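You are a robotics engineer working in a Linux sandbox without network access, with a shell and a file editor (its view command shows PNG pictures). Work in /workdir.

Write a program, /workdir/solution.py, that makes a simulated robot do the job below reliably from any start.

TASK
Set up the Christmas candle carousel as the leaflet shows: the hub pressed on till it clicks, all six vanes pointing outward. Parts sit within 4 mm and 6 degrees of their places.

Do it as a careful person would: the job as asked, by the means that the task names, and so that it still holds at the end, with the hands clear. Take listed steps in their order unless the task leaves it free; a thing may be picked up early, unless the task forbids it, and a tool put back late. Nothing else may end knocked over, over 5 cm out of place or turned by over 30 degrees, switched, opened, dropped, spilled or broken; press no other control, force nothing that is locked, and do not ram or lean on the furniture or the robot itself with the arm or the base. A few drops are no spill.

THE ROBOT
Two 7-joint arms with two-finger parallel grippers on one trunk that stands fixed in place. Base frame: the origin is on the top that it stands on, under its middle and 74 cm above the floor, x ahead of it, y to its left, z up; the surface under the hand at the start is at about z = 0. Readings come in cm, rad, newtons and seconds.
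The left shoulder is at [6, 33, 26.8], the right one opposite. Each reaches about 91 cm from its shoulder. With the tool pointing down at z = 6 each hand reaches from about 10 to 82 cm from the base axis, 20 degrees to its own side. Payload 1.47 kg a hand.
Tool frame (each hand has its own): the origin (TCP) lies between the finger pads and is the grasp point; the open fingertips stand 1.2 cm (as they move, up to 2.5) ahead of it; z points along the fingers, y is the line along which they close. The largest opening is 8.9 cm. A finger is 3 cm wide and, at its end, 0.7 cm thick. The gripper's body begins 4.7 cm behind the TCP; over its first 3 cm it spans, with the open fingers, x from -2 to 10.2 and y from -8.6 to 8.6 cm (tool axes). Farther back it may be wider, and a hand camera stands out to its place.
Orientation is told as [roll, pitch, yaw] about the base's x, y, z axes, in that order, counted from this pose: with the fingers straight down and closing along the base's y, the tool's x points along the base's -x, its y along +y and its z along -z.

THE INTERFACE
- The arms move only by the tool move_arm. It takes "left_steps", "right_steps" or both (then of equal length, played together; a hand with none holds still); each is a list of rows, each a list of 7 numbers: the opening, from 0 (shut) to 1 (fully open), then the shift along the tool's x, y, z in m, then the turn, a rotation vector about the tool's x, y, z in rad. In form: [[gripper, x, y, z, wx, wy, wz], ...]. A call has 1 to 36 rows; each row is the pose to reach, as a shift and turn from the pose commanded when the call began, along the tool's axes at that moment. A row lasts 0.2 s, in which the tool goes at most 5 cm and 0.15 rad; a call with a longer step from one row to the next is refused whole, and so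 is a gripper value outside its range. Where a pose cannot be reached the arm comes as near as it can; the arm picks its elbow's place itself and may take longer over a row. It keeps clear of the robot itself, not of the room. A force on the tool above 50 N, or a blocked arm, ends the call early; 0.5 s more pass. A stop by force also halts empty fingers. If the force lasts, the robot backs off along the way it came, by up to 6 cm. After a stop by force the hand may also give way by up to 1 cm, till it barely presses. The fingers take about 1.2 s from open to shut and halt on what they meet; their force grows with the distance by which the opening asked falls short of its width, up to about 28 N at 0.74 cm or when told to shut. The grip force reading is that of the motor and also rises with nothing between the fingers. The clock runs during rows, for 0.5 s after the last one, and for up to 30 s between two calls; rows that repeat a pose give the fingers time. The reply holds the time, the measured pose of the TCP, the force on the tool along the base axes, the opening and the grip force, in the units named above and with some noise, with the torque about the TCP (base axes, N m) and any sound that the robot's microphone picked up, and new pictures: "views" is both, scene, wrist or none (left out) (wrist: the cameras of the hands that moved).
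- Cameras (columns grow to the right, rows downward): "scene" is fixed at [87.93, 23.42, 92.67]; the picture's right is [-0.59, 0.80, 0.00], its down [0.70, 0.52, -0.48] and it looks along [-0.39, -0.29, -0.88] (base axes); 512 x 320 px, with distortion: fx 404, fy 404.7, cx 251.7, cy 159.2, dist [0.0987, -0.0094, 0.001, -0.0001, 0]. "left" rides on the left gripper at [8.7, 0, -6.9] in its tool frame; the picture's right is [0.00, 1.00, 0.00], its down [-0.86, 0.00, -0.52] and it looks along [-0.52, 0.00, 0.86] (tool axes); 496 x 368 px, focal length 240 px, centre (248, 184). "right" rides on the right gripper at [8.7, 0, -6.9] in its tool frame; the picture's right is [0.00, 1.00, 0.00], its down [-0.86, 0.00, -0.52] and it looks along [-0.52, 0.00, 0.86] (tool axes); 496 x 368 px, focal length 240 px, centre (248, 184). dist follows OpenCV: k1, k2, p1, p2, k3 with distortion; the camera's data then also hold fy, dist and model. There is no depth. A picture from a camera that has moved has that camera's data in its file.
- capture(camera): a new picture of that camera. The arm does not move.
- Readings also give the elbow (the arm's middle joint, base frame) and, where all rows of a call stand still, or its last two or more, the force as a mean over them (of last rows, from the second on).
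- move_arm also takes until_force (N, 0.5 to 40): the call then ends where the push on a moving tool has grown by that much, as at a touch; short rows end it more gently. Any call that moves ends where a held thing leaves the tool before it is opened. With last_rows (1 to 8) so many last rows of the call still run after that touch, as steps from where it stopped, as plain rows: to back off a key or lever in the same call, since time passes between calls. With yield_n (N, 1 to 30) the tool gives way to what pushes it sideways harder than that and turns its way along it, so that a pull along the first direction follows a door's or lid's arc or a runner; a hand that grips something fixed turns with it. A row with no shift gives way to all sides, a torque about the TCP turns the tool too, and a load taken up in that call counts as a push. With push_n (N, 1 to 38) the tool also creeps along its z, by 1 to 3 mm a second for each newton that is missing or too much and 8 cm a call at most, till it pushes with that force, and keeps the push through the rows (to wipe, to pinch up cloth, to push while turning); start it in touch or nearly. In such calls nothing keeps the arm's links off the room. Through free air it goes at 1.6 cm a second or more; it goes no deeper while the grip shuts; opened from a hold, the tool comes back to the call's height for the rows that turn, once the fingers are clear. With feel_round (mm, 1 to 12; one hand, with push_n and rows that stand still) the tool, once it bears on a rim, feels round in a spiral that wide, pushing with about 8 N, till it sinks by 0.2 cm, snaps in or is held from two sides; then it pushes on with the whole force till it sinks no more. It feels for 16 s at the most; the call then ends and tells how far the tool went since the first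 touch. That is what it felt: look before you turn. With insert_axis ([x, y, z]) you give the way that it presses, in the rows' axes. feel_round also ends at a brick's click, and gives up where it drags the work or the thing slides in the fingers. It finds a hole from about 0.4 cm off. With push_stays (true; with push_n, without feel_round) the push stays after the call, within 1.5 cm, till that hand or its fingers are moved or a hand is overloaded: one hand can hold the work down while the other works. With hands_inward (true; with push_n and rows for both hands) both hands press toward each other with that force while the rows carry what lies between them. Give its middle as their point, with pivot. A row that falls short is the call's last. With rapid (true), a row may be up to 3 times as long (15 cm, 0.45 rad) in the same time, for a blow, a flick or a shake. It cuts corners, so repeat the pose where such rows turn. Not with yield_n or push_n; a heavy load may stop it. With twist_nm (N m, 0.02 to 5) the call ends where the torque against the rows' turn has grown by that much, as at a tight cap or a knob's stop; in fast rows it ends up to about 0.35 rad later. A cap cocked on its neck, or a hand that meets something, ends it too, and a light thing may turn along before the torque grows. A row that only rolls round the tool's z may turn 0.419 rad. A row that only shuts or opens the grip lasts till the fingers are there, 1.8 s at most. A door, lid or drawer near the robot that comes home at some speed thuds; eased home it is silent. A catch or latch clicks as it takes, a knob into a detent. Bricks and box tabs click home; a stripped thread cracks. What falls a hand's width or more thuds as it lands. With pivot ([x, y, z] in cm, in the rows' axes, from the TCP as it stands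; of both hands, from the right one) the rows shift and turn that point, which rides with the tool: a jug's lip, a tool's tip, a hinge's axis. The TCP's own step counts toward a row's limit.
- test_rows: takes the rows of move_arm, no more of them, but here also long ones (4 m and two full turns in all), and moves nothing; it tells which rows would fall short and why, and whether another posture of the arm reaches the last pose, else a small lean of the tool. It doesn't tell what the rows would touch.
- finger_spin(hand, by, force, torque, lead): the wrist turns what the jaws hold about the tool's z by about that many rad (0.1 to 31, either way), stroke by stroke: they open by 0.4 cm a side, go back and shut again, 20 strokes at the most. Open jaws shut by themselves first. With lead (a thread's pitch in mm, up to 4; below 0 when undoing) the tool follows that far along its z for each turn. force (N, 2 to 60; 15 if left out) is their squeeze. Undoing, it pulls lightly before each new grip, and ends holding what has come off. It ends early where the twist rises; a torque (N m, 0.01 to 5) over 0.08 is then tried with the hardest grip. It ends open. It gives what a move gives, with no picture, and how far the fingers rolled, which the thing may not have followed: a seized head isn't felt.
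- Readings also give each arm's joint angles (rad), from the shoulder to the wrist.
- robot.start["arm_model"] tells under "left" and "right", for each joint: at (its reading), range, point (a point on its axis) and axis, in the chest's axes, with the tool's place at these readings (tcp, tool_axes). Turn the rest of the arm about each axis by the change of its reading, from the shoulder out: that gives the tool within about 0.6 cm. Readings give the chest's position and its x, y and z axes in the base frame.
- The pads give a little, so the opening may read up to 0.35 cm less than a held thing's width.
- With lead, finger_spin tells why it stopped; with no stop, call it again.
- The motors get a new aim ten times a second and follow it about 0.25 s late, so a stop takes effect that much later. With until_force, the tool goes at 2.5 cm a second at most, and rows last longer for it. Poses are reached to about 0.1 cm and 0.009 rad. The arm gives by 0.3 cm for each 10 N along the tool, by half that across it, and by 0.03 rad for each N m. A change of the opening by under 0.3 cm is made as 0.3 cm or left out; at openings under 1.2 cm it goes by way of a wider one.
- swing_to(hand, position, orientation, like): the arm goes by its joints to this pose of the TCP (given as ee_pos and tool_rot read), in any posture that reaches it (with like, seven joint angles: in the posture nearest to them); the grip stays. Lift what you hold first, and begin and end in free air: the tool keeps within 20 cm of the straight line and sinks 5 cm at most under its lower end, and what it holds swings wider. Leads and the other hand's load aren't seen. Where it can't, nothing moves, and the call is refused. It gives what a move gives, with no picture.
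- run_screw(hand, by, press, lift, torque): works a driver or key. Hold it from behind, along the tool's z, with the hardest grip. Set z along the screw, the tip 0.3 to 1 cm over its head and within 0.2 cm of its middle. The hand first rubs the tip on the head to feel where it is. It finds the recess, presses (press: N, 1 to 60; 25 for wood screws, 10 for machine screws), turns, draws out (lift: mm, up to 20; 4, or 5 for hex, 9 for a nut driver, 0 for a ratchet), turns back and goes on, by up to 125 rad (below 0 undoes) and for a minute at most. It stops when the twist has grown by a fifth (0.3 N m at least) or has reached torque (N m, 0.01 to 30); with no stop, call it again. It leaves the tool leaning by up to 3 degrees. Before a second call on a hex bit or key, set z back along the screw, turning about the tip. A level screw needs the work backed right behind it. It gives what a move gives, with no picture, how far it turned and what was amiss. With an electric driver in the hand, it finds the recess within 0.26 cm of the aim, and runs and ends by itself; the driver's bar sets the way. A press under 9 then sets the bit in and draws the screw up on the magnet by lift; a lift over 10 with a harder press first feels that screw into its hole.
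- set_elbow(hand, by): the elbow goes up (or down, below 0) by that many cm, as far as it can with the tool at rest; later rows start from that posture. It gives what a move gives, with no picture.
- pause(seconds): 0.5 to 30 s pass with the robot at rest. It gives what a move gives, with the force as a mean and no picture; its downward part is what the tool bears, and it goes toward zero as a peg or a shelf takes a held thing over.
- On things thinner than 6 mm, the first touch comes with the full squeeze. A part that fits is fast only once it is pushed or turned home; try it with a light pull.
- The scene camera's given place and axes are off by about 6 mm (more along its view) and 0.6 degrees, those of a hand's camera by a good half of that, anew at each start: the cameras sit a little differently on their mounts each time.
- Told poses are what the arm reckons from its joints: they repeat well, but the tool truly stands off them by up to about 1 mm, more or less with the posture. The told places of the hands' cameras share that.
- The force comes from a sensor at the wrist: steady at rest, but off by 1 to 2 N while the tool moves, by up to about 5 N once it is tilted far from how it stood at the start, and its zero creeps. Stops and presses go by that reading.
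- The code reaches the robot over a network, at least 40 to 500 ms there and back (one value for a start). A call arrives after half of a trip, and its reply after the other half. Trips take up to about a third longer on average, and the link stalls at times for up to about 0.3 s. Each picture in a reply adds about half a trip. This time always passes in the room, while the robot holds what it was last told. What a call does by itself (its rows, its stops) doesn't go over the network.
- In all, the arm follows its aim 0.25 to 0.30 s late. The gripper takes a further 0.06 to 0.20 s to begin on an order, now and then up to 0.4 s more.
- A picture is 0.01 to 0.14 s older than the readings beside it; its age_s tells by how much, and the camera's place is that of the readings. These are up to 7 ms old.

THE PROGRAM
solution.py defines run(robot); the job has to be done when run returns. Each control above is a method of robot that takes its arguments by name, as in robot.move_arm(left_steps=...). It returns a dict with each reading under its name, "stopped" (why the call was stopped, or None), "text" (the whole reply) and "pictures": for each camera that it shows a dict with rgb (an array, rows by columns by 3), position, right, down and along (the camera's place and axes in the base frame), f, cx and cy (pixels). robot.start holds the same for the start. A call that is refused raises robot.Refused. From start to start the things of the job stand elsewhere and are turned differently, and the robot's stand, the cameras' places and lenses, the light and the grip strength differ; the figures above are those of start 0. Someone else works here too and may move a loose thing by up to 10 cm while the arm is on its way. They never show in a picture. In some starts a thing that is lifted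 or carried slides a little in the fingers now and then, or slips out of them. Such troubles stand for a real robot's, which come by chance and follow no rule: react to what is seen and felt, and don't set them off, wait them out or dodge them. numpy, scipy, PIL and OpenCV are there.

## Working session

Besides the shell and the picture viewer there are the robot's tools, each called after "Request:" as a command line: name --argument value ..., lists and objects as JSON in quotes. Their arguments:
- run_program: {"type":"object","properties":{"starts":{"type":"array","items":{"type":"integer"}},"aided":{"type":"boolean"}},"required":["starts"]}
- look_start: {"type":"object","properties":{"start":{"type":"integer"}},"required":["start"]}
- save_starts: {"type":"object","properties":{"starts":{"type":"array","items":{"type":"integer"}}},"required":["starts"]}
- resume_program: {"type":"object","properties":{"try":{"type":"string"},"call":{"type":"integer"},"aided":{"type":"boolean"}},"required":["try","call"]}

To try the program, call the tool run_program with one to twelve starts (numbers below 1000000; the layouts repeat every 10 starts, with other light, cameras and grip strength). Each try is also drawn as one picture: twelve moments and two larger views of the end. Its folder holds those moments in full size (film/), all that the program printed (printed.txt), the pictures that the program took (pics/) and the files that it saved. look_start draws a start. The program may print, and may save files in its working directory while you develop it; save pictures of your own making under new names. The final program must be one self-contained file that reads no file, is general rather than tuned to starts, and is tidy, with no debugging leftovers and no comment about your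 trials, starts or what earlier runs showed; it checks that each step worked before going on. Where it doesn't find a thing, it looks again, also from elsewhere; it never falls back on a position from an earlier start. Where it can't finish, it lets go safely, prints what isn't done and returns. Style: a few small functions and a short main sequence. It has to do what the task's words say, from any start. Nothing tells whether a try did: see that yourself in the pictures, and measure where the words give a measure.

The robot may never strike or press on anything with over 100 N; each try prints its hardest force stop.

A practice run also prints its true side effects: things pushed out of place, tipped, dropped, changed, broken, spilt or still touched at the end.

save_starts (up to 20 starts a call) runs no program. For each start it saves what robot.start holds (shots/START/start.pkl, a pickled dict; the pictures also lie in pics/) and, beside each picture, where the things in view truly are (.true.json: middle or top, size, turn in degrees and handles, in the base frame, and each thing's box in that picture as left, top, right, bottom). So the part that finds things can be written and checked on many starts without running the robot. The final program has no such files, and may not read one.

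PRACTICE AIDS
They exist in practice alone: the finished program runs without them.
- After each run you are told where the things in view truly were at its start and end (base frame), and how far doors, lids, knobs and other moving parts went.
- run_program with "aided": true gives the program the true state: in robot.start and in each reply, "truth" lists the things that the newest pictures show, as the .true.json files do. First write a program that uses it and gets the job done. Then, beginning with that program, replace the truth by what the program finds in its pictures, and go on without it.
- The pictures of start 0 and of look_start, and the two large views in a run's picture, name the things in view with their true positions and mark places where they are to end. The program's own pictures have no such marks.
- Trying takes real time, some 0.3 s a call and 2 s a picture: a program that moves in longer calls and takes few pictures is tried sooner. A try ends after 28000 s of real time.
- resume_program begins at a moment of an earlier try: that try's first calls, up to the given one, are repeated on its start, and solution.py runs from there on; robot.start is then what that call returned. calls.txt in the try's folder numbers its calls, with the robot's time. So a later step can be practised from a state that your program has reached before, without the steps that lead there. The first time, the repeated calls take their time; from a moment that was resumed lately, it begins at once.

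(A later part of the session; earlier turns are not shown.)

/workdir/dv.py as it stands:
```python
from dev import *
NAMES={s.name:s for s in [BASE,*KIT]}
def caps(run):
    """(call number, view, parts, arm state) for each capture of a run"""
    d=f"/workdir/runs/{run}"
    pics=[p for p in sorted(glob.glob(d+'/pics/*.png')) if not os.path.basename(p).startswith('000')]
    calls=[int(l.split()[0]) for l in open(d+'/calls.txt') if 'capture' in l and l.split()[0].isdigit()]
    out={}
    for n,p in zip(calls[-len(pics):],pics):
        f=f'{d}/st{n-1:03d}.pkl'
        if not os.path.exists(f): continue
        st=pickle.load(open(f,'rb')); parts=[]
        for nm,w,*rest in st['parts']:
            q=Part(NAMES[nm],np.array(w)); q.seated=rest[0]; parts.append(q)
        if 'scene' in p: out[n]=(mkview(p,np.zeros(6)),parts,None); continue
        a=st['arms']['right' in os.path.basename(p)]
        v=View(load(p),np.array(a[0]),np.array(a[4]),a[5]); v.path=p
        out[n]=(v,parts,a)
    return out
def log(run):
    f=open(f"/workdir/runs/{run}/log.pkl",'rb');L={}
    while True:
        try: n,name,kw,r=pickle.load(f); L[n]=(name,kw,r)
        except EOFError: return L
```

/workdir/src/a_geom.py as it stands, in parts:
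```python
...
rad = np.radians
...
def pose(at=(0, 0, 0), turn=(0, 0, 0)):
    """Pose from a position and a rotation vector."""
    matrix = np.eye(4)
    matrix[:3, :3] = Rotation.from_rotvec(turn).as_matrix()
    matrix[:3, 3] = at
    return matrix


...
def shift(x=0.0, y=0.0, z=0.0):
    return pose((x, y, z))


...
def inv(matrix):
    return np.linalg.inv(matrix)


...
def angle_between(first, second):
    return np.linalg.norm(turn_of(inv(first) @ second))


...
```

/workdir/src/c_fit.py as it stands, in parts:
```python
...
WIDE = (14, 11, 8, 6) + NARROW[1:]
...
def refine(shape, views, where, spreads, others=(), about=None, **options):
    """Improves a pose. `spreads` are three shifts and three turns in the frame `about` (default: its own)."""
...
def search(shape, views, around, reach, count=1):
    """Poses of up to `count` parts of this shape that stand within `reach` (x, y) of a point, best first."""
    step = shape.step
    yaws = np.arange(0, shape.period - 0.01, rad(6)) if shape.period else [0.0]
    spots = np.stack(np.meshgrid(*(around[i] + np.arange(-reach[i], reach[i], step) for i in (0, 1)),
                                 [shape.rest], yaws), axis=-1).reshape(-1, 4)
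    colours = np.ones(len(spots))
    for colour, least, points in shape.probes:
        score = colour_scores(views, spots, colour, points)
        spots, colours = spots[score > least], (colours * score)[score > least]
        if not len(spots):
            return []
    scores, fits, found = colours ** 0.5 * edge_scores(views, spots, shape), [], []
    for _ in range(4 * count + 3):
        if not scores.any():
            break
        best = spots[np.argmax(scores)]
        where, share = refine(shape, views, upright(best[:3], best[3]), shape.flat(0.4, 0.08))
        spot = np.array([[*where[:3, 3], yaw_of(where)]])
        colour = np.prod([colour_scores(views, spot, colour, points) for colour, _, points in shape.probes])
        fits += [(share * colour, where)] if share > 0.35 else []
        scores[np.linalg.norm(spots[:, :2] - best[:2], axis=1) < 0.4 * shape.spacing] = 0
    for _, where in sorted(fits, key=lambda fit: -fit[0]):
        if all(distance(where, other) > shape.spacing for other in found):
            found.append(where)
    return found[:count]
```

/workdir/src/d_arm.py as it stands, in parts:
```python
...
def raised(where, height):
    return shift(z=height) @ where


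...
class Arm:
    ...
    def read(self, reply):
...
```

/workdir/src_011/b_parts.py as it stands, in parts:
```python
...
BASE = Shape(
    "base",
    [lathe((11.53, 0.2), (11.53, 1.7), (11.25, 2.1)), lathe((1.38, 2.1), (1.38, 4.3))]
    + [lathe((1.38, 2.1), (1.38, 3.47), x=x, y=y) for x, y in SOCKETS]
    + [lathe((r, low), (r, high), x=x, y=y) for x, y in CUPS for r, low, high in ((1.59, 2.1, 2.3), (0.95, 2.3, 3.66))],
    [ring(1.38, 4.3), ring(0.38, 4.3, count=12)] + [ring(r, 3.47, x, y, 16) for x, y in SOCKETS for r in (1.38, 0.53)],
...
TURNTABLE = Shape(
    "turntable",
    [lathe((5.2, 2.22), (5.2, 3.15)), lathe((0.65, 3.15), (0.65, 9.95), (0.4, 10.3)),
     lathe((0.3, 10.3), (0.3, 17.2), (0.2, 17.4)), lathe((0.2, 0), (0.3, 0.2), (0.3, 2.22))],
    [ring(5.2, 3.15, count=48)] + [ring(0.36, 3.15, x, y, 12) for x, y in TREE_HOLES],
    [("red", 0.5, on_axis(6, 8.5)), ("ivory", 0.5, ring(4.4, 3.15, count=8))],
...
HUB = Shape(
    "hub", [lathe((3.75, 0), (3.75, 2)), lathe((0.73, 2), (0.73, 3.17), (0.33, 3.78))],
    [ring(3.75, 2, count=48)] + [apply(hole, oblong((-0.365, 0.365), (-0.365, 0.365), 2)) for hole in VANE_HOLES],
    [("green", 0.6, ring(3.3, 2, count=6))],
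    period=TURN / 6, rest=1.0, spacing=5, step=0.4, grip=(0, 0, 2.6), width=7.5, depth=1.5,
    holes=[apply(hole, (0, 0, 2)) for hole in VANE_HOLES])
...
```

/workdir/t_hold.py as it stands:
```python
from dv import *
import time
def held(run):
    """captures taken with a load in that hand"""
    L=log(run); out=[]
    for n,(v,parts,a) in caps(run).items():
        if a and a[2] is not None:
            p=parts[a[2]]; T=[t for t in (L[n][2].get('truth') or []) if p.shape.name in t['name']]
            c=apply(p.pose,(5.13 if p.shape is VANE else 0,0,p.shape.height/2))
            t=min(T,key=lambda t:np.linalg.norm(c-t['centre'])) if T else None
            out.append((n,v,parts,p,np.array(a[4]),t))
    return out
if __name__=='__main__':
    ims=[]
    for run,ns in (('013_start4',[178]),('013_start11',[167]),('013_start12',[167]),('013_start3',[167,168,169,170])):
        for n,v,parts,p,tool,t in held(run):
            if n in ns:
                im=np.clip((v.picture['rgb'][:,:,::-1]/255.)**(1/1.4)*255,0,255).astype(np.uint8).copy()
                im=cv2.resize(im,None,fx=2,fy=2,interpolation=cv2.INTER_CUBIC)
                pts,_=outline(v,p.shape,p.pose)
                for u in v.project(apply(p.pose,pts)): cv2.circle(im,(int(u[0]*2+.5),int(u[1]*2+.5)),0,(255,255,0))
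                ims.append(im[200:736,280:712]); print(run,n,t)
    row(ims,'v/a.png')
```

```bash
cd /workdir && sed -i 's/if share > 0.35 else \[\]/if share > 0.3 else []/' src/c_fit.py && cat > t_hold2.py <<'E'
from t_hold import *
rng=np.random.default_rng(0)
def fit(p,v,parts,tool,start):
    others=[(o.shape,o.pose) for o in parts if o is not p and o.shape is not BASE and np.linalg.norm((o.pose-start)[:2,3])<16]
    pads=tool@shift(z=1.2); spin=.03 if p.shape in(TURNTABLE,HUB) else .002
    w0,s0=refine(p.shape,[v],start,(.05,.12,.05,.02,.004,spin),others,about=tool)
    F=[]
    for dz,t in product((0,.7),(0,-8,8,-17,17)):
        w=raised(pads@pose(turn=(0,rad(t),0))@inv(pads)@start,-dz)
        F.append(refine(p.shape,[v],w,(.06,.12,.5,.02,.08,spin),others,about=pads,reaches=WIDE[2:]))
    w1,s1=max(F,key=lambda f:f[1])
    return w0,s0,w1,s1
R={}
for run in ('013_start3','013_start13','013_start7','013_start4','013_start6','013_start11','013_start12'):
    seen=set()
    for n,v,parts,p,tool,t in held(run):
        k=parts.index(p)
        if k in seen or (run[9:] not in('3','13','7') and not(t and t['tilt']>5)): continue
        seen.add(k)
        w0,s0,w1,s1=fit(p,v,parts,tool,p.pose); d=tool[:3,:3].T@(w1-w0)[:3,3]
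        line_=f"{run[9:]} {p.shape.name[:4]} s{s0:.2f}/{s1:.2f} d{d[[0,2]].round(2)} {np.degrees(angle_between(w0,w1)):.0f}"
        if t and t['tilt']>5: print(line_,'true',t['tilt'],t['foot_top_z'],w1[:3,3]); continue
        for dz,a in((.4,0),(.8,3),(.1,-8),(.3,12)):
            pads=tool@shift(z=1.2); st=inv(pads@pose(turn=(0,rad(a),0))@inv(pads))@raised(w0,dz)
            u0,q0,u1,q1=fit(p,v,parts,tool,st); u=u1 if q1>q0+.1 else u0; e=(u-w0)[:3,3]
            line_+=f" | {'W' if u is u1 else 'n'} {np.hypot(*e[:2]):.2f} {e[2]:+.2f} {np.degrees(angle_between(u,w0)):.0f}"
        print(line_,flush=True)
E
python3 t_hold2.py; cat /tmp/bash_jobs.1000/cf6b3f4578a5/stdout | tail -3
```

```text
3 turn s0.69/0.68 d[-0.04  0.04] 0 | W 0.02 -0.00 0 | W 0.02 -0.03 0 | W 0.03 -0.03 0 | W 0.02 -0.01 0
3 tree s0.67/0.65 d[-0.   -0.03] 1 | W 0.06 +0.06 1 | W 0.03 +0.02 1 | W 0.03 +0.00 0 | W 0.11 -0.02 1
3 tree s0.57/0.58 d[-0.02  0.01] 1 | W 0.03 +0.06 2 | W 0.08 +0.08 4 | W 0.05 -0.01 0 | W 0.04 +0.11 3
3 pill s0.67/0.62 d[0.3  0.02] 1 | W 0.34 -0.02 2 | W 0.02 +0.03 0 | W 0.29 -0.02 1 | W 0.00 +0.01 0
3 pill s0.71/0.72 d[ 0.02 -0.02] 0 | W 0.03 +0.00 0 | W 0.04 +0.03 0 | W 0.03 +0.01 0 | W 0.02 +0.01 0
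3 beam s0.83/0.83 d[0.   0.01] 0 | W 0.00 -0.00 0 | W 0.00 -0.01 0 | W 0.00 -0.00 0 | W 0.00 -0.01 0
3 cand s0.74/0.74 d[-0.03 -0.  ] 0 | W 0.06 -0.04 0 | W 0.05 -0.04 1 | W 0.02 -0.01 0 | W 0.06 -0.02 0
3 cand s0.71/0.81 d[-0.11 -0.01] 2 | W 0.05 +0.10 3 | W 0.09 +0.03 1 | W 0.12 +0.02 1 | W 0.13 -0.01 1
3 cand s0.71/0.85 d[-0.13 -0.  ] 2 | W 0.18 -0.01 1 | W 0.13 +0.03 2 | W 0.14 +0.02 1 | W 0.16 -0.00 1
3 cand s0.70/0.85 d[-0.12  0.02] 1 | W 0.10 +0.03 2 | W 0.10 +0.07 3 | W 0.11 -0.01 1 | W 0.09 +0.06 2
3 hub s0.55/0.55 d[-0.04  0.03] 0 | W 0.02 +0.04 1 | W 0.00 -0.00 0 | W 0.02 +0.04 1 | W 0.03 +0.04 1
3 vane s0.58/0.59 d[-0.01 -0.02] 0 | n 0.08 +0.32 2 | W 0.01 -0.01 1 | W 0.06 +0.01 1 | W 0.01 -0.01 1
3 vane s0.70/0.73 d[ 0.02 -0.04] 0 | W 0.01 +0.04 0 | W 0.05 -0.01 0 | W 0.01 +0.03 0 | W 0.02 +0.05 0
3 vane s0.59/0.58 d[-0.01 -0.02] 0 | W 0.01 +0.01 0 | W 0.01 -0.00 0 | W 0.01 +0.00 0 | W 0.01 -0.01 0
3 vane s0.70/0.71 d[ 0.01 -0.02] 0 | W 0.01 +0.02 0 | W 0.10 -0.08 3 | W 0.00 +0.00 0 | W 0.01 +0.03 0
3 vane s0.76/0.81 d[ 0.08 -0.14] 1 | W 0.05 +0.10 1 | W 0.12 +0.02 4 | W 0.04 +0.10 1 | W 0.05 +0.11 1
3 vane s0.75/0.76 d[ 0.04 -0.07] 0 | W 0.03 +0.06 0 | W 0.40 +0.21 10 | W 0.03 +0.05 0 | W 0.06 +0.08 0
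13 turn s0.68/0.71 d[-0.01  0.07] 0 | W 0.00 -0.03 1 | W 0.01 -0.00 1 | W 0.01 -0.05 1 | W 0.00 -0.03 1
13 tree s0.59/0.62 d[-0.06 -0.05] 3 | W 0.10 +0.09 1 | W 0.00 +0.11 3 | W 0.01 +0.01 0 | W 0.12 +0.07 0
13 tree s0.57/0.57 d[-0.01  0.01] 0 | W 0.04 -0.01 1 | W 0.05 -0.00 1 | W 0.04 -0.02 0 | W 0.04 +0.02 0
13 pill s0.68/0.69 d[ 0.04 -0.03] 0 | W 0.01 +0.03 0 | W 0.04 +0.04 0 | W 0.01 +0.02 0 | W 0.02 +0.03 0
13 pill s0.70/0.71 d[ 0.04 -0.03] 0 | W 0.02 +0.02 0 | W 0.04 +0.04 0 | W 0.02 +0.02 0 | W 0.03 +0.02 0
13 beam s0.80/0.80 d[-0.01  0.02] 0 | W 0.01 -0.02 0 | W 0.00 -0.03 0 | W 0.01 -0.03 0 | W 0.00 -0.03 0
13 cand s0.82/0.85 d[ 0.01 -0.1 ] 2 | W 0.02 +0.02 1 | W 0.04 +0.00 1 | W 0.01 +0.04 1 | W 0.01 +0.05 1
13 cand s0.85/0.87 d[ 0.02 -0.06] 1 | W 0.02 +0.13 3 | W 0.01 +0.06 2 | W 0.05 +0.10 2 | W 0.04 +0.11 2
13 cand s0.75/0.78 d[-0.05  0.03] 1 | W 0.00 +0.05 2 | W 0.02 +0.04 2 | W 0.05 -0.04 0 | W 0.00 +0.04 2
13 cand s0.58/0.77 d[-0.09  0.08] 1 | W 0.05 +0.02 2 | W 0.11 -0.11 0 | W 0.08 -0.08 1 | W 0.03 +0.06 3
13 hub s0.52/0.54 d[0.01 0.02] 1 | W 0.02 +0.05 1 | W 0.03 -0.04 1 | W 0.02 +0.05 1 | W 0.02 +0.05 1
13 vane s0.52/0.58 d[-0.27 -0.76] 7 | W 0.25 +0.76 7 | W 0.26 +0.79 7 | W 0.00 +0.01 0 | W 0.26 +0.76 7
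13 vane s0.74/0.80 d[-0.04  0.06] 0 | W 0.02 -0.03 0 | W 0.03 -0.01 1 | W 0.02 -0.04 0 | W 0.02 -0.02 0
13 vane s0.60/0.64 d[-0.01 -0.07] 1 | W 0.00 +0.07 0 | W 0.00 +0.08 1 | W 0.00 +0.07 0 | W 0.00 +0.07 1
13 vane s0.77/0.74 d[-0.    0.01] 0 | W 0.02 +0.02 0 | W 0.04 +0.04 0 | W 0.01 +0.00 0 | W 0.02 +0.02 0
13 vane s0.70/0.75 d[ 0.06 -0.1 ] 0 | W 0.02 +0.05 0 | W 0.05 +0.09 0 | W 0.02 +0.04 0 | W 0.02 +0.06 0
13 vane s0.73/0.80 d[ 0.08 -0.13] 1 | W 0.02 +0.08 1 | W 0.10 +0.14 3 | W 0.03 +0.08 1 | W 0.03 +0.08 1
7 turn s0.69/0.70 d[-0.02  0.08] 0 | W 0.02 -0.06 0 | W 0.02 -0.05 0 | W 0.02 -0.07 0 | W 0.03 -0.06 0
7 tree s0.53/0.51 d[-0.01 -0.02] 1 | W 0.08 +0.04 1 | W 0.04 -0.04 3 | W 0.03 -0.00 0 | W 0.14 -0.03 1
7 tree s0.42/0.52 d[-0.02 -0.12] 2 | W 0.12 +0.20 3 | W 0.03 +0.08 1 | W 0.02 +0.05 0 | W 0.12 +0.10 0
7 pill s0.63/0.64 d[0.07 0.  ] 0 | W 0.10 -0.01 1 | W 0.10 +0.01 0 | W 0.10 -0.01 1 | W 0.06 -0.00 0
7 pill s0.68/0.68 d[ 0.04 -0.02] 0 | W 0.03 +0.00 0 | W 0.04 +0.03 0 | W 0.03 +0.01 0 | W 0.02 +0.01 0
7 beam s0.81/0.82 d[0.   0.02] 0 | W 0.00 -0.02 0 | W 0.00 -0.01 0 | W 0.00 -0.02 0 | W 0.00 -0.01 0
7 cand s0.76/0.80 d[-0.09  0.01] 1 | W 0.04 +0.08 2 | W 0.07 +0.02 1 | W 0.04 +0.05 2 | W 0.03 +0.11 3
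7 cand s0.56/0.79 d[-0.07  0.11] 3 | W 0.11 -0.11 3 | W 0.13 -0.12 3 | W 0.09 -0.08 3 | W 0.11 -0.13 2
7 cand s0.55/0.66 d[-0.16 -0.03] 2 | W 0.08 +0.15 1 | W 0.17 +0.10 1 | W 0.17 +0.04 2 | W 0.07 +0.14 1
7 cand s0.65/0.76 d[-0.15  0.  ] 2 | W 0.09 +0.11 3 | W 0.11 +0.10 3 | W 0.13 +0.01 1 | W 0.09 +0.09 3
7 hub s0.55/0.53 d[-0.03  0.05] 1 | W 0.07 -0.09 1 | W 0.05 -0.07 1 | W 0.02 -0.05 1 | W 0.00 +0.02 1
7 vane s0.56/0.58 d[-0.   -0.01] 0 | n 0.09 +0.31 2 | W 0.16 +0.63 5 | W 0.00 +0.01 0 | W 0.18 +0.64 5
7 vane s0.63/0.74 d[ 0.03 -0.  ] 1 | W 0.02 -0.03 1 | W 0.02 -0.01 1 | W 0.03 -0.04 1 | W 0.02 -0.02 1
7 vane s0.59/0.62 d[-0. -0.] 0 | W 0.00 -0.01 0 | W 0.06 +0.23 2 | W 0.01 -0.03 0 | W 0.00 -0.01 0
7 vane s0.61/0.71 d[ 0.03 -0.05] 0 | W 0.02 +0.01 0 | W 0.01 +0.03 0 | W 0.03 -0.00 0 | W 0.02 +0.01 0
7 vane s0.71/0.74 d[ 0.12 -0.12] 0 | W 0.01 +0.02 0 | W 0.05 +0.06 0 | W 0.01 +0.02 0 | W 0.02 +0.03 0
7 vane s0.60/0.62 d[-0.    0.01] 0 | W 0.00 -0.01 0 | W 0.08 -0.08 3 | W 0.00 -0.00 0 | W 0.05 +0.04 0
4 cand s0.22/0.73 d[-1.48  0.01] 17 true 17 [7.6, 15.0] [41.727 -6.908  7.856]
6 cand s0.27/0.69 d[-1.49  0.15] 17 true 18 [7.7, 15.0] [41.843 -7.007  7.818]
11 cand s0.14/0.59 d[-1.45  0.05] 17 true 17 [7.7, 15.1] [46.679 -6.956  7.954]
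12 cand s0.19/0.63 d[-1.25  0.1 ] 14 true 14 [7.6, 15.0] [41.573 -6.955  7.838]
013_start7 41 tur 0.80/0.66 tre 0.68/0.58 pil 0.51/0.22 bea 0.94/0.94>0.30 can 0.46/0.24 hub 0.75/0.68 van 0.63/0.63
013_start8 48 tur 0.84/0.76 tre 0.71/0.61 pil 0.58/0.26 bea 0.94/0.92>0.35 can 0.47/0.24 hub 0.75/0.69 van 0.76/0.72
013_start9 40 tur 0.84/0.78 tre 0.71/0.60 pil 0.56/0.25 bea 0.94/0.78>0.22 can 0.50/0.24 hub 0.74/0.68 van 0.75/0.62
```

```bash
cd /workdir && cat > yaws.py <<'E'
from dv import *
import re
for d in sorted(glob.glob(f'runs/{sys.argv[1]}*'),key=lambda s:int(s.split('start')[1])):
    run=os.path.basename(d); L=log(run); last=None; o=[]
    txt=open(d+('/dev.txt' if os.path.exists(d+'/dev.txt') else '/printed.txt')).read()
    picks=[(int(a),b) for a,b in re.findall(r'PICK #(\d+) (\w+)',txt)]
    for n in sorted(L):
        for t in (L[n][2].get('truth') or []) if L[n][0]=='capture' else []:
            if 'turntable' in t['name'] and t['yaw']!=last:
                last=t['yaw']; p=[b for a,b in picks if a<n]; o.append(f"{last:.0f}@{n}{p[-1][:3] if p else ''}")
    print(run[4:],' '.join(o))
E
python3 yaws.py 013; awk '/PICK #188 /{f=1;print;next} /^PICK/{f=0} f' runs/013_start7/printed.txt | sed 's/ el\[.*j7 [-0-9.]*//' | cut -c1-170
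```

```text
start3 90@4 96@36tur 91@42tur 92@77tre 93@225van 92@250van 91@256van 92@271van
start4 90@4 97@36tur 90@42tur 91@194can
start5 90@4 92@36tur 90@42tur 91@59tre
start6 90@4 89@36tur 90@42tur 91@204can
start7 90@4 92@36tur 90@42tur 91@59tre 95@77tre 94@257van 95@273van
start8 90@4 91@36tur 90@59tre 91@77tre 90@256van 91@271van
start9 90@4 92@36tur 90@42tur 91@59tre
start10 90@4 91@36tur 89@261van 90@276van 91@291van
start11 90@4 92@36tur 90@42tur 91@173can
start12 90@4 91@36tur 90@42tur
start13 90@4 92@36tur 90@42tur 91@77tre 90@270van 91@286van
start14 90@4 91@42tur 92@59tre 91@95tre
PICK #188 hub left [52.81 22.4   1.  ] yaw150.1 tilt[0. 0.]
  #190 fit hub [52.84 22.39  1.  ] yaw149.9 tilt[0. 0.] moved[-0.03 -0.01  0.  ] [ 0.   0.  -0.2] share 0.79
   #191 t454 l {'until_force': 6} [52.88, 22.43, 7.59] F[0.3, -0.1, 0.3] g8.88 
   #192 t457 l {'until_force': 6} [52.84, 22.41, 3.6] F[0.2, 0.0, 0.1] g8.88 
  #196 fit beam [ 46.9  -13.6   16.14] yaw89.8 tilt[-0.1 -0. ] moved[-0.02 -0.02  0.  ] [ 0.  -0.  -0.1] share 0.90 TRUE-est [-0.    0.1   0.06] yaw90.0 tilt0
  #196 fit hub [46.79 -7.56 23.4 ] yaw90.4 tilt[-0.2  0.3] moved[ 0.02  0.01 -0.06] [-0.2  0.1  0.5] share 0.56
  #196 fit hub [46.79 -7.55 23.35] yaw90.0 tilt[ 0.1 -0.8] moved[ 0.03  0.01 -0.11] [ 0.1 -1.   0.1] share 0.54
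   #198 t473 l {'until_force': 7} [46.95, -13.64, 21.78] F[-0.5, 0.4, 4.1] g7.6 
  release #199 at [ 46.89 -13.59  19.15] yaw89.6 tilt[-0.1  0.2]
  #202 fit hub [ 46.86 -13.62  19.15] yaw88.8 tilt[-0.1  1.3] moved[-0.03  0.04  0.  ] [-0.   1.1 -0.8] share 0.83
  inplace True hub off[-0.02  0.04  0.21] [ 0.   1.3 -0.9]
   #205 t486 l {'until_force': 6} [46.91, -13.6, 25.29] F[0.0, 0.7, 0.5] g0.0 stopped in row 20 (left hand): touch
   #206 t488 l {'push_n': 15} [46.97, -13.6, 25.26] F[-0.4, 0.7, 14.5] g0.0 
   #207 t490 l {'push_n': 25} [47.12, -13.72, 25.15] F[-1.2, 1.2, 24.9] g0.0 heard: snap
```

```bash
cd /workdir && cat t_leaf.py | head -40; python3 - <<'E'
from dv import *
L=log('010_start0')
for n in L:
    r=L[n][2]
    if r.get('stopped') and 'as much' not in r['stopped']: print(n,r['stopped'][:300],r['right_elbow'],r['right_ee_pos'],r['right_joint angles'])
E
```

```text
from dv import *
C=caps('010_start0')
V=[C[n][0] for n in (4,6,8,10,12,14,17,19,21,23,25,27)]+[mkview('shots/0/pics/000_scene.png',np.zeros(6))]
def leaf(v):
    x0,y0,yaw,W,L,t,z0=v
    return np.array([apply(upright((x0,y0,z0),yaw),(-l*np.sin(t),w,l*np.cos(t))) for w,l in((-W/2,0),(W/2,0),(W/2,L),(-W/2,L))])
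ims=[]
v0=np.array([29,-5.5,0,43,33,.35,0.2])
for v in V:
    im=np.clip((v.picture['rgb'][:,:,::-1]/255.)**(1/1.3)*255,0,255).astype(np.uint8).copy()
    Q=leaf(v0);P=np.vstack([np.linspace(a,b,40) for a,b in zip(Q,np.roll(Q,-1,0))]);P=P[apply(inv(v.camera()),P)[:,2]>3]
    for u in v.project(P): cv2.circle(im,tuple(u.astype(int).tolist()),1,(0,255,0),-1)
    ims.append(cv2.resize(im,(496,368)))
cv2.imwrite('v/a.png',np.vstack([np.hstack([ims[i] for i in r]) for r in((1,4,5),(7,10,12))]))
from scipy.optimize import minimize
def score(v,views,blur):
    tot=0;Q=leaf(v)
    for vw in views:
        for a,b in zip(Q,np.roll(Q,-1,0)):
            P=np.linspace(a,b,50);ok=(apply(inv(vw.camera()),P)[:,2]>3)&vw.shows(P)
            if ok.sum()<2: continue
            uv=vw.project(P[ok]);d=uv[-1]-uv[0];n=np.array([d[1],-d[0]])/np.linalg.norm(d)
            if n@(vw.project(Q.mean(0)[None])[0]-uv.mean(0))<0:n=-n
            L=np.log(vw.rgb[...,2]+5)
            tot+=np.clip(np.mean([sample(L,uv+k*n)-sample(L,uv-k*n) for k in np.linspace(.5,blur,4)],0),0,.8).sum()
    return tot
v=v0.copy();sc=np.array([1,1,.02,1,1,.03,0])
for blur in(10,5,2.5): 
    r=minimize(lambda d:-score(v+d*sc,[V[i] for i in(1,3,4,5,7,9,10,12)],blur),np.zeros(7),method='Powell',options=dict(xtol=.02,ftol=1e-3));v=v+r.x*sc;print(v,leaf(v)[2:].round(1).tolist())
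for i in list(range(10))+[11,15,19,21,25]:
    vw=[mkview(f'shots/{i}/pics/000_{s}.png',np.zeros(6)) for s in('scene','left','right')]
    best=max((score(v+(dx,dy,0,0,0,0,0),vw,5),dx,dy) for dx in np.arange(-4,8,1) for dy in np.arange(-14,8,1))
    w=v+(best[1],best[2],0,0,0,0,0);s2=np.array([1,1,.02,0,1,0,0])
    r=minimize(lambda d:-score(w+d*s2,vw,3),np.zeros(7),method='Powell',options=dict(xtol=.02,ftol=1e-3));w=w+r.x*s2
    print(i,round(-r.fun),w.round(2),leaf(w)[2:].round(1).tolist())Traceback (most recent call last):
  File "<stdin>", line 2, in <module>
  File "/workdir/dv.py", line 21, in log
    f=open(f"/workdir/runs/{run}/log.pkl",'rb');L={}
FileNotFoundError: [Errno 2] No such file or directory: '/workdir/runs/010_start0/log.pkl'
```

```bash
cd /workdir && ls && cat build.sh && wc -l src/* && cat src/a_geom.py src/b_parts.py
```

```text
__pycache__
build.sh
dev.py
devhook.py
dv.py
explib.py
extra.py
fake.py
m1.py
m2.py
m3.py
m4.py
m5.py
mkresume.py
pics
resume.py
runs
scan.py
shots
slips.py
solution.py
src
src_011
start0
t_find.py
t_hold.py
t_hold2.py
t_leaf.py
t_survey.py
t_sv.py
t_sv2.py
t_sv3.py
tools.py
v
yaws.py
#!/bin/bash
cd /workdir; cat src/*.py > solution.py; for f in "$@"; do cat $f >> solution.py; done; python3 -m py_compile solution.py && wc -l solution.py
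   89 src/a_geom.py
  129 src/b_parts.py
  233 src/c_fit.py
  189 src/d_arm.py
  336 src/e_job.py
  976 total
"""Assembles the candle carousel in the leaflet's order.

Lengths are in cm. A pose is a 4 x 4 matrix. Parts are found by colour, measured by fitting
their outlines to the hand cameras' pictures, and seated by touch.
"""
from itertools import product

import cv2
import numpy as np
from scipy.spatial import ConvexHull
from scipy.spatial.transform import Rotation

rad = np.radians
TURN = 2 * np.pi


# ---------------------------------------------------------------- poses

def pose(at=(0, 0, 0), turn=(0, 0, 0)):
    """Pose from a position and a rotation vector."""
    matrix = np.eye(4)
    matrix[:3, :3] = Rotation.from_rotvec(turn).as_matrix()
    matrix[:3, 3] = at
    return matrix


def upright(at, yaw=0.0):
    return pose(at, (0, 0, yaw))


def shift(x=0.0, y=0.0, z=0.0):
    return pose((x, y, z))


def tool_pose(at, yaw, pitch=0.0, roll=0.0):
    """Pose of a tool, from the angles that the robot reports."""
    return pose(at, Rotation.from_euler("xyz", [roll, pitch, yaw]).as_rotvec()) @ np.diag([-1.0, 1, -1, 1])


def inv(matrix):
    return np.linalg.inv(matrix)


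def apply(matrix, points):
    return np.asarray(points, float) @ matrix[:3, :3].T + matrix[:3, 3]


def distance(first, second):
    return np.linalg.norm((first - second)[:3, 3])


def turn_of(matrix):
    return Rotation.from_matrix(matrix[:3, :3]).as_rotvec()


def angle_between(first, second):
    return np.linalg.norm(turn_of(inv(first) @ second))


def yaw_of(matrix):
    return np.arctan2(matrix[1, 0], matrix[0, 0])


def lean_of(matrix):
    return np.arccos(np.clip(matrix[2, 2], -1, 1))


def wrap(angle, period=TURN):
    return (angle + period / 2) % period - period / 2


def ring(radius, z, x=0.0, y=0.0, count=32):
    angle = np.arange(count) * TURN / count
    return np.column_stack([x + radius * np.cos(angle), y + radius * np.sin(angle), np.full(count, float(z))])


def lathe(*profile, x=0.0, y=0.0):
    """Corners of a round convex solid, from (radius, height) pairs."""
    return np.vstack([ring(radius, z, x, y, 48 if radius > 3 else 20) for radius, z in profile])


def oblong(xs, ys, z):
    return np.array([(xs[0], ys[0], z), (xs[1], ys[0], z), (xs[1], ys[1], z), (xs[0], ys[1], z)], float)


def block(xs, ys, zs):
    return np.vstack([oblong(xs, ys, z) for z in zs])


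# ---------------------------------------------------------------- the parts

# Lower and upper bounds of log(red / green) and log(green / blue).
COLOURS = {"wood": ((0.18, 0.40), (0.50, 0.80)), "mat": ((-0.20, -0.30), (0.12, 0.08)),
           "red": ((0.52, -0.20), (2.50, 0.90)), "green": ((-2.00, 0.20), (-0.05, 2.00)),
           "ivory": ((0.08, 0.14), (0.32, 0.38))}


class Solid:
    """A convex body that shows an outline and hides what lies behind it."""

    def __init__(self, corners):
        self.corners = corners
        self.planes = np.unique(ConvexHull(corners).equations.round(5), axis=0)

    def hides(self, eye, points, margin=-0.04):
        height = self.planes[:, :3] @ eye + self.planes[:, 3] - margin
        slope = (points - eye) @ self.planes[:, :3].T
        crossing = -height / np.where(np.abs(slope) < 1e-9, 1e-9, slope)
        enter = np.where(slope < 0, crossing, 0).max(axis=1)
        leave = np.where(slope >= 0, crossing, 1).min(axis=1)
        return enter < np.minimum(leave, 1)


class Shape:
    """A kind of part, with its origin at its foot.

    marks: rims and holes on its faces. probes: (colour, least share, points) by which it is searched for.
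    period: the turn after which it looks the same, 0 if it is round. rest: height of its foot in the kit.
    grip, width, lean: where the TCP goes, the width there, and the tool's pitch.
    depth: how far it goes into or over its seat.
    """

    def __init__(self, name, solids, marks, probes, period, rest, spacing, step=0.3,
                 grip=None, width=0.0, lean=0.0, depth=0.0, holes=()):
        self.name, self.solids, self.marks = name, [Solid(corners) for corners in solids], marks
        self.probes, self.period, self.rest, self.spacing, self.step = probes, period, rest, spacing, step
        self.grip, self.width, self.lean, self.depth, self.holes = grip, width, lean, depth, holes
        self.points = surface_points(self.solids)
        self.height = self.points[:, 2].max()

    def flat(self, slide, turn):
        """Spreads for a part that stands level."""
        return slide, slide, 0, 0, 0, turn if self.period else 0

    def free(self, slide, rise, tilt, turn):
        return slide, slide, rise, tilt, tilt, turn if self.period else 0


def surface_points(solids):
    """Corners, with points between them on the solids that have few."""
    clouds = [solid.corners for solid in solids]
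    between = [(part * cloud[:, None] + (1 - part) * cloud).reshape(-1, 3)
               for cloud in clouds if len(cloud) <= 16 for part in (0.1, 0.2, 0.3, 0.4, 0.5)]
    return np.unique(np.vstack(clouds + between).round(1), axis=0)


def on_axis(*heights):
    return [(0, 0, z) for z in heights]


ON_MAT = ("mat", 0.2, ring(5, 0, count=12))
SOCKETS = [(0, -7.5), (0, 7.5)]
CUPS = [(x, y) for x in (6.5, -6.5) for y in (-6.5, 6.5)]
BASE = Shape(
    "base",
    [lathe((11.53, 0.2), (11.53, 1.7), (11.25, 2.1)), lathe((1.38, 2.1), (1.38, 4.3))]
    + [lathe((1.38, 2.1), (1.38, 3.47), x=x, y=y) for x, y in SOCKETS]
    + [lathe((r, low), (r, high), x=x, y=y) for x, y in CUPS for r, low, high in ((1.59, 2.1, 2.3), (0.95, 2.3, 3.66))],
    [ring(1.38, 4.3), ring(0.38, 4.3, count=12)] + [ring(r, 3.47, x, y, 16) for x, y in SOCKETS for r in (1.38, 0.53)],
    [("red", 0.3, [(dx, y, 3.4) for _, y in SOCKETS for dx in (-1, 1)]),
     ("wood", 0.6, ring(10, 2.1, count=6)), ("mat", 0.4, ring(13, 0, count=12))],
    period=np.pi, rest=1.0, spacing=10, step=0.6)

TREE_HOLES = [(3.56, 0), (-3.56, 0)]
TURNTABLE = Shape(
    "turntable",
    [lathe((5.2, 2.22), (5.2, 3.15)), lathe((0.65, 3.15), (0.65, 9.95), (0.4, 10.3)),
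     lathe((0.3, 10.3), (0.3, 17.2), (0.2, 17.4)), lathe((0.2, 0), (0.3, 0.2), (0.3, 2.22))],
    [ring(5.2, 3.15, count=48)] + [ring(0.36, 3.15, x, y, 12) for x, y in TREE_HOLES],
    [("red", 0.5, on_axis(6, 8.5)), ("ivory", 0.5, ring(4.4, 3.15, count=8))],
    period=np.pi, rest=1.3, spacing=6, grip=(0, 0, 15.0), width=0.6, depth=2.2,
    holes=[(x, y, 3.15) for x, y in TREE_HOLES])

TREE = Shape(
    "tree",
    [lathe((1.19, 0.82), (1.19, 2.0)), lathe((1.22, 2.0), (0.77, 3.05)), lathe((1.03, 3.05), (0.52, 4.2)),
     lathe((0.77, 4.2), (0.05, 5.82)), lathe((0.25, 0), (0.32, 0.15), (0.32, 0.82))], [],
    [("green", 0.7, on_axis(1.5, 2.5, 3.5, 4.5)), ON_MAT],
    period=0, rest=1.4, spacing=2.4, grip=(-0.5, 0, 3.85), width=2.4, lean=rad(-22), depth=0.82)

PILLAR = Shape(
    "pillar",
    [lathe((0.4, 0), (0.5, 0.2), (0.5, 1.3)), lathe((0.89, 1.3), (0.89, 2.3)), lathe((0.87, 3.2), (0.87, 11)),
     lathe((0.89, 12.2), (0.89, 13.1)), lathe((0.5, 13.1), (0.5, 14.25), (0.35, 14.5))], [ring(0.89, 13.1, count=16)],
    [("wood", 0.75, on_axis(3, 6, 9, 11, 13)), ON_MAT],
    period=0, rest=1.4, spacing=3, grip=(0, 0, 12.3), width=1.8, depth=1.3)

BEAM = Shape(
    "beam", [block((-9.5, 9.5), (-1.4, 1.4), (0, 1.4))],
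    [oblong((-9.5, 9.5), (-1.4, 1.4), 1.4)] + [ring(r, 1.4, x, 0, 12) for r, x in ((0.52, -7.5), (0.35, 0), (0.52, 7.5))],
    [("red", 0.6, [(-8.6, 0, 1.4), (8.6, 0, 1.4)]), ("red", 0.6, [(x, 0, 1.4) for x in (-5.5, -2, 2, 5.5)])],
    period=np.pi, rest=1.0, spacing=4, step=0.5, grip=(0, 0, 2.8), width=2.8, depth=4.2)

CANDLE = Shape(
    "candle", [lathe((0.6, 0), (0.69, 0.15), (0.69, 6.48), (0.2, 7.22))], [],
    [("ivory", 0.6, on_axis(3, 4.2, 5.4, 6.5)), ON_MAT],
    period=0, rest=1.0, spacing=2, grip=(-0.4, 0, 6.2), width=1.4, lean=rad(-12), depth=1.65)

VANE_HOLES = [upright((0, 0, 0), k * TURN / 6) @ shift(2.6) for k in range(6)]
HUB = Shape(
    "hub", [lathe((3.75, 0), (3.75, 2)), lathe((0.73, 2), (0.73, 3.17), (0.33, 3.78))],
    [ring(3.75, 2, count=48)] + [apply(hole, oblong((-0.365, 0.365), (-0.365, 0.365), 2)) for hole in VANE_HOLES],
    [("green", 0.6, ring(3.3, 2, count=6))],
    period=TURN / 6, rest=1.0, spacing=5, step=0.4, grip=(0, 0, 2.6), width=7.5, depth=1.5,
    holes=[apply(hole, (0, 0, 2)) for hole in VANE_HOLES])

BLADE = pose((0, 0, 1.87), (-0.42, 0, 0))
BLADE_EDGE = [(4.82, 0.87), (9.12, 3.3), (10.35, 2.14), (10.85, 0.2)]
VANE = Shape(
    "vane",
    [block((-0.34, 0.34), (-0.34, 0.34), (0, 1.32)), block((-0.57, 5.12), (-0.58, 0.58), (1.32, 2.48)),
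     apply(BLADE, [(x, side * y, z) for x, y in BLADE_EDGE for side in (-1, 1) for z in (-0.12, 0.15)])],
    [oblong((-0.57, 5.12), (-0.58, 0.58), 2.48), apply(BLADE, ring(1.03, 0.15, 8.58, 0, 20))],
    [("red", 0.5, apply(BLADE, [(8.58, 0, 0.15)])),
     ("wood", 0.8, np.vstack([apply(BLADE, ring(1.7, 0.15, 8.5, 0, 6)), [(x, 0, 2.48) for x in (0, 2, 4, 5.5)]]))],
    period=TURN, rest=2.3, spacing=5, step=0.4, grip=(1.5, 0, 4.1), width=1.2, depth=1.32)
```

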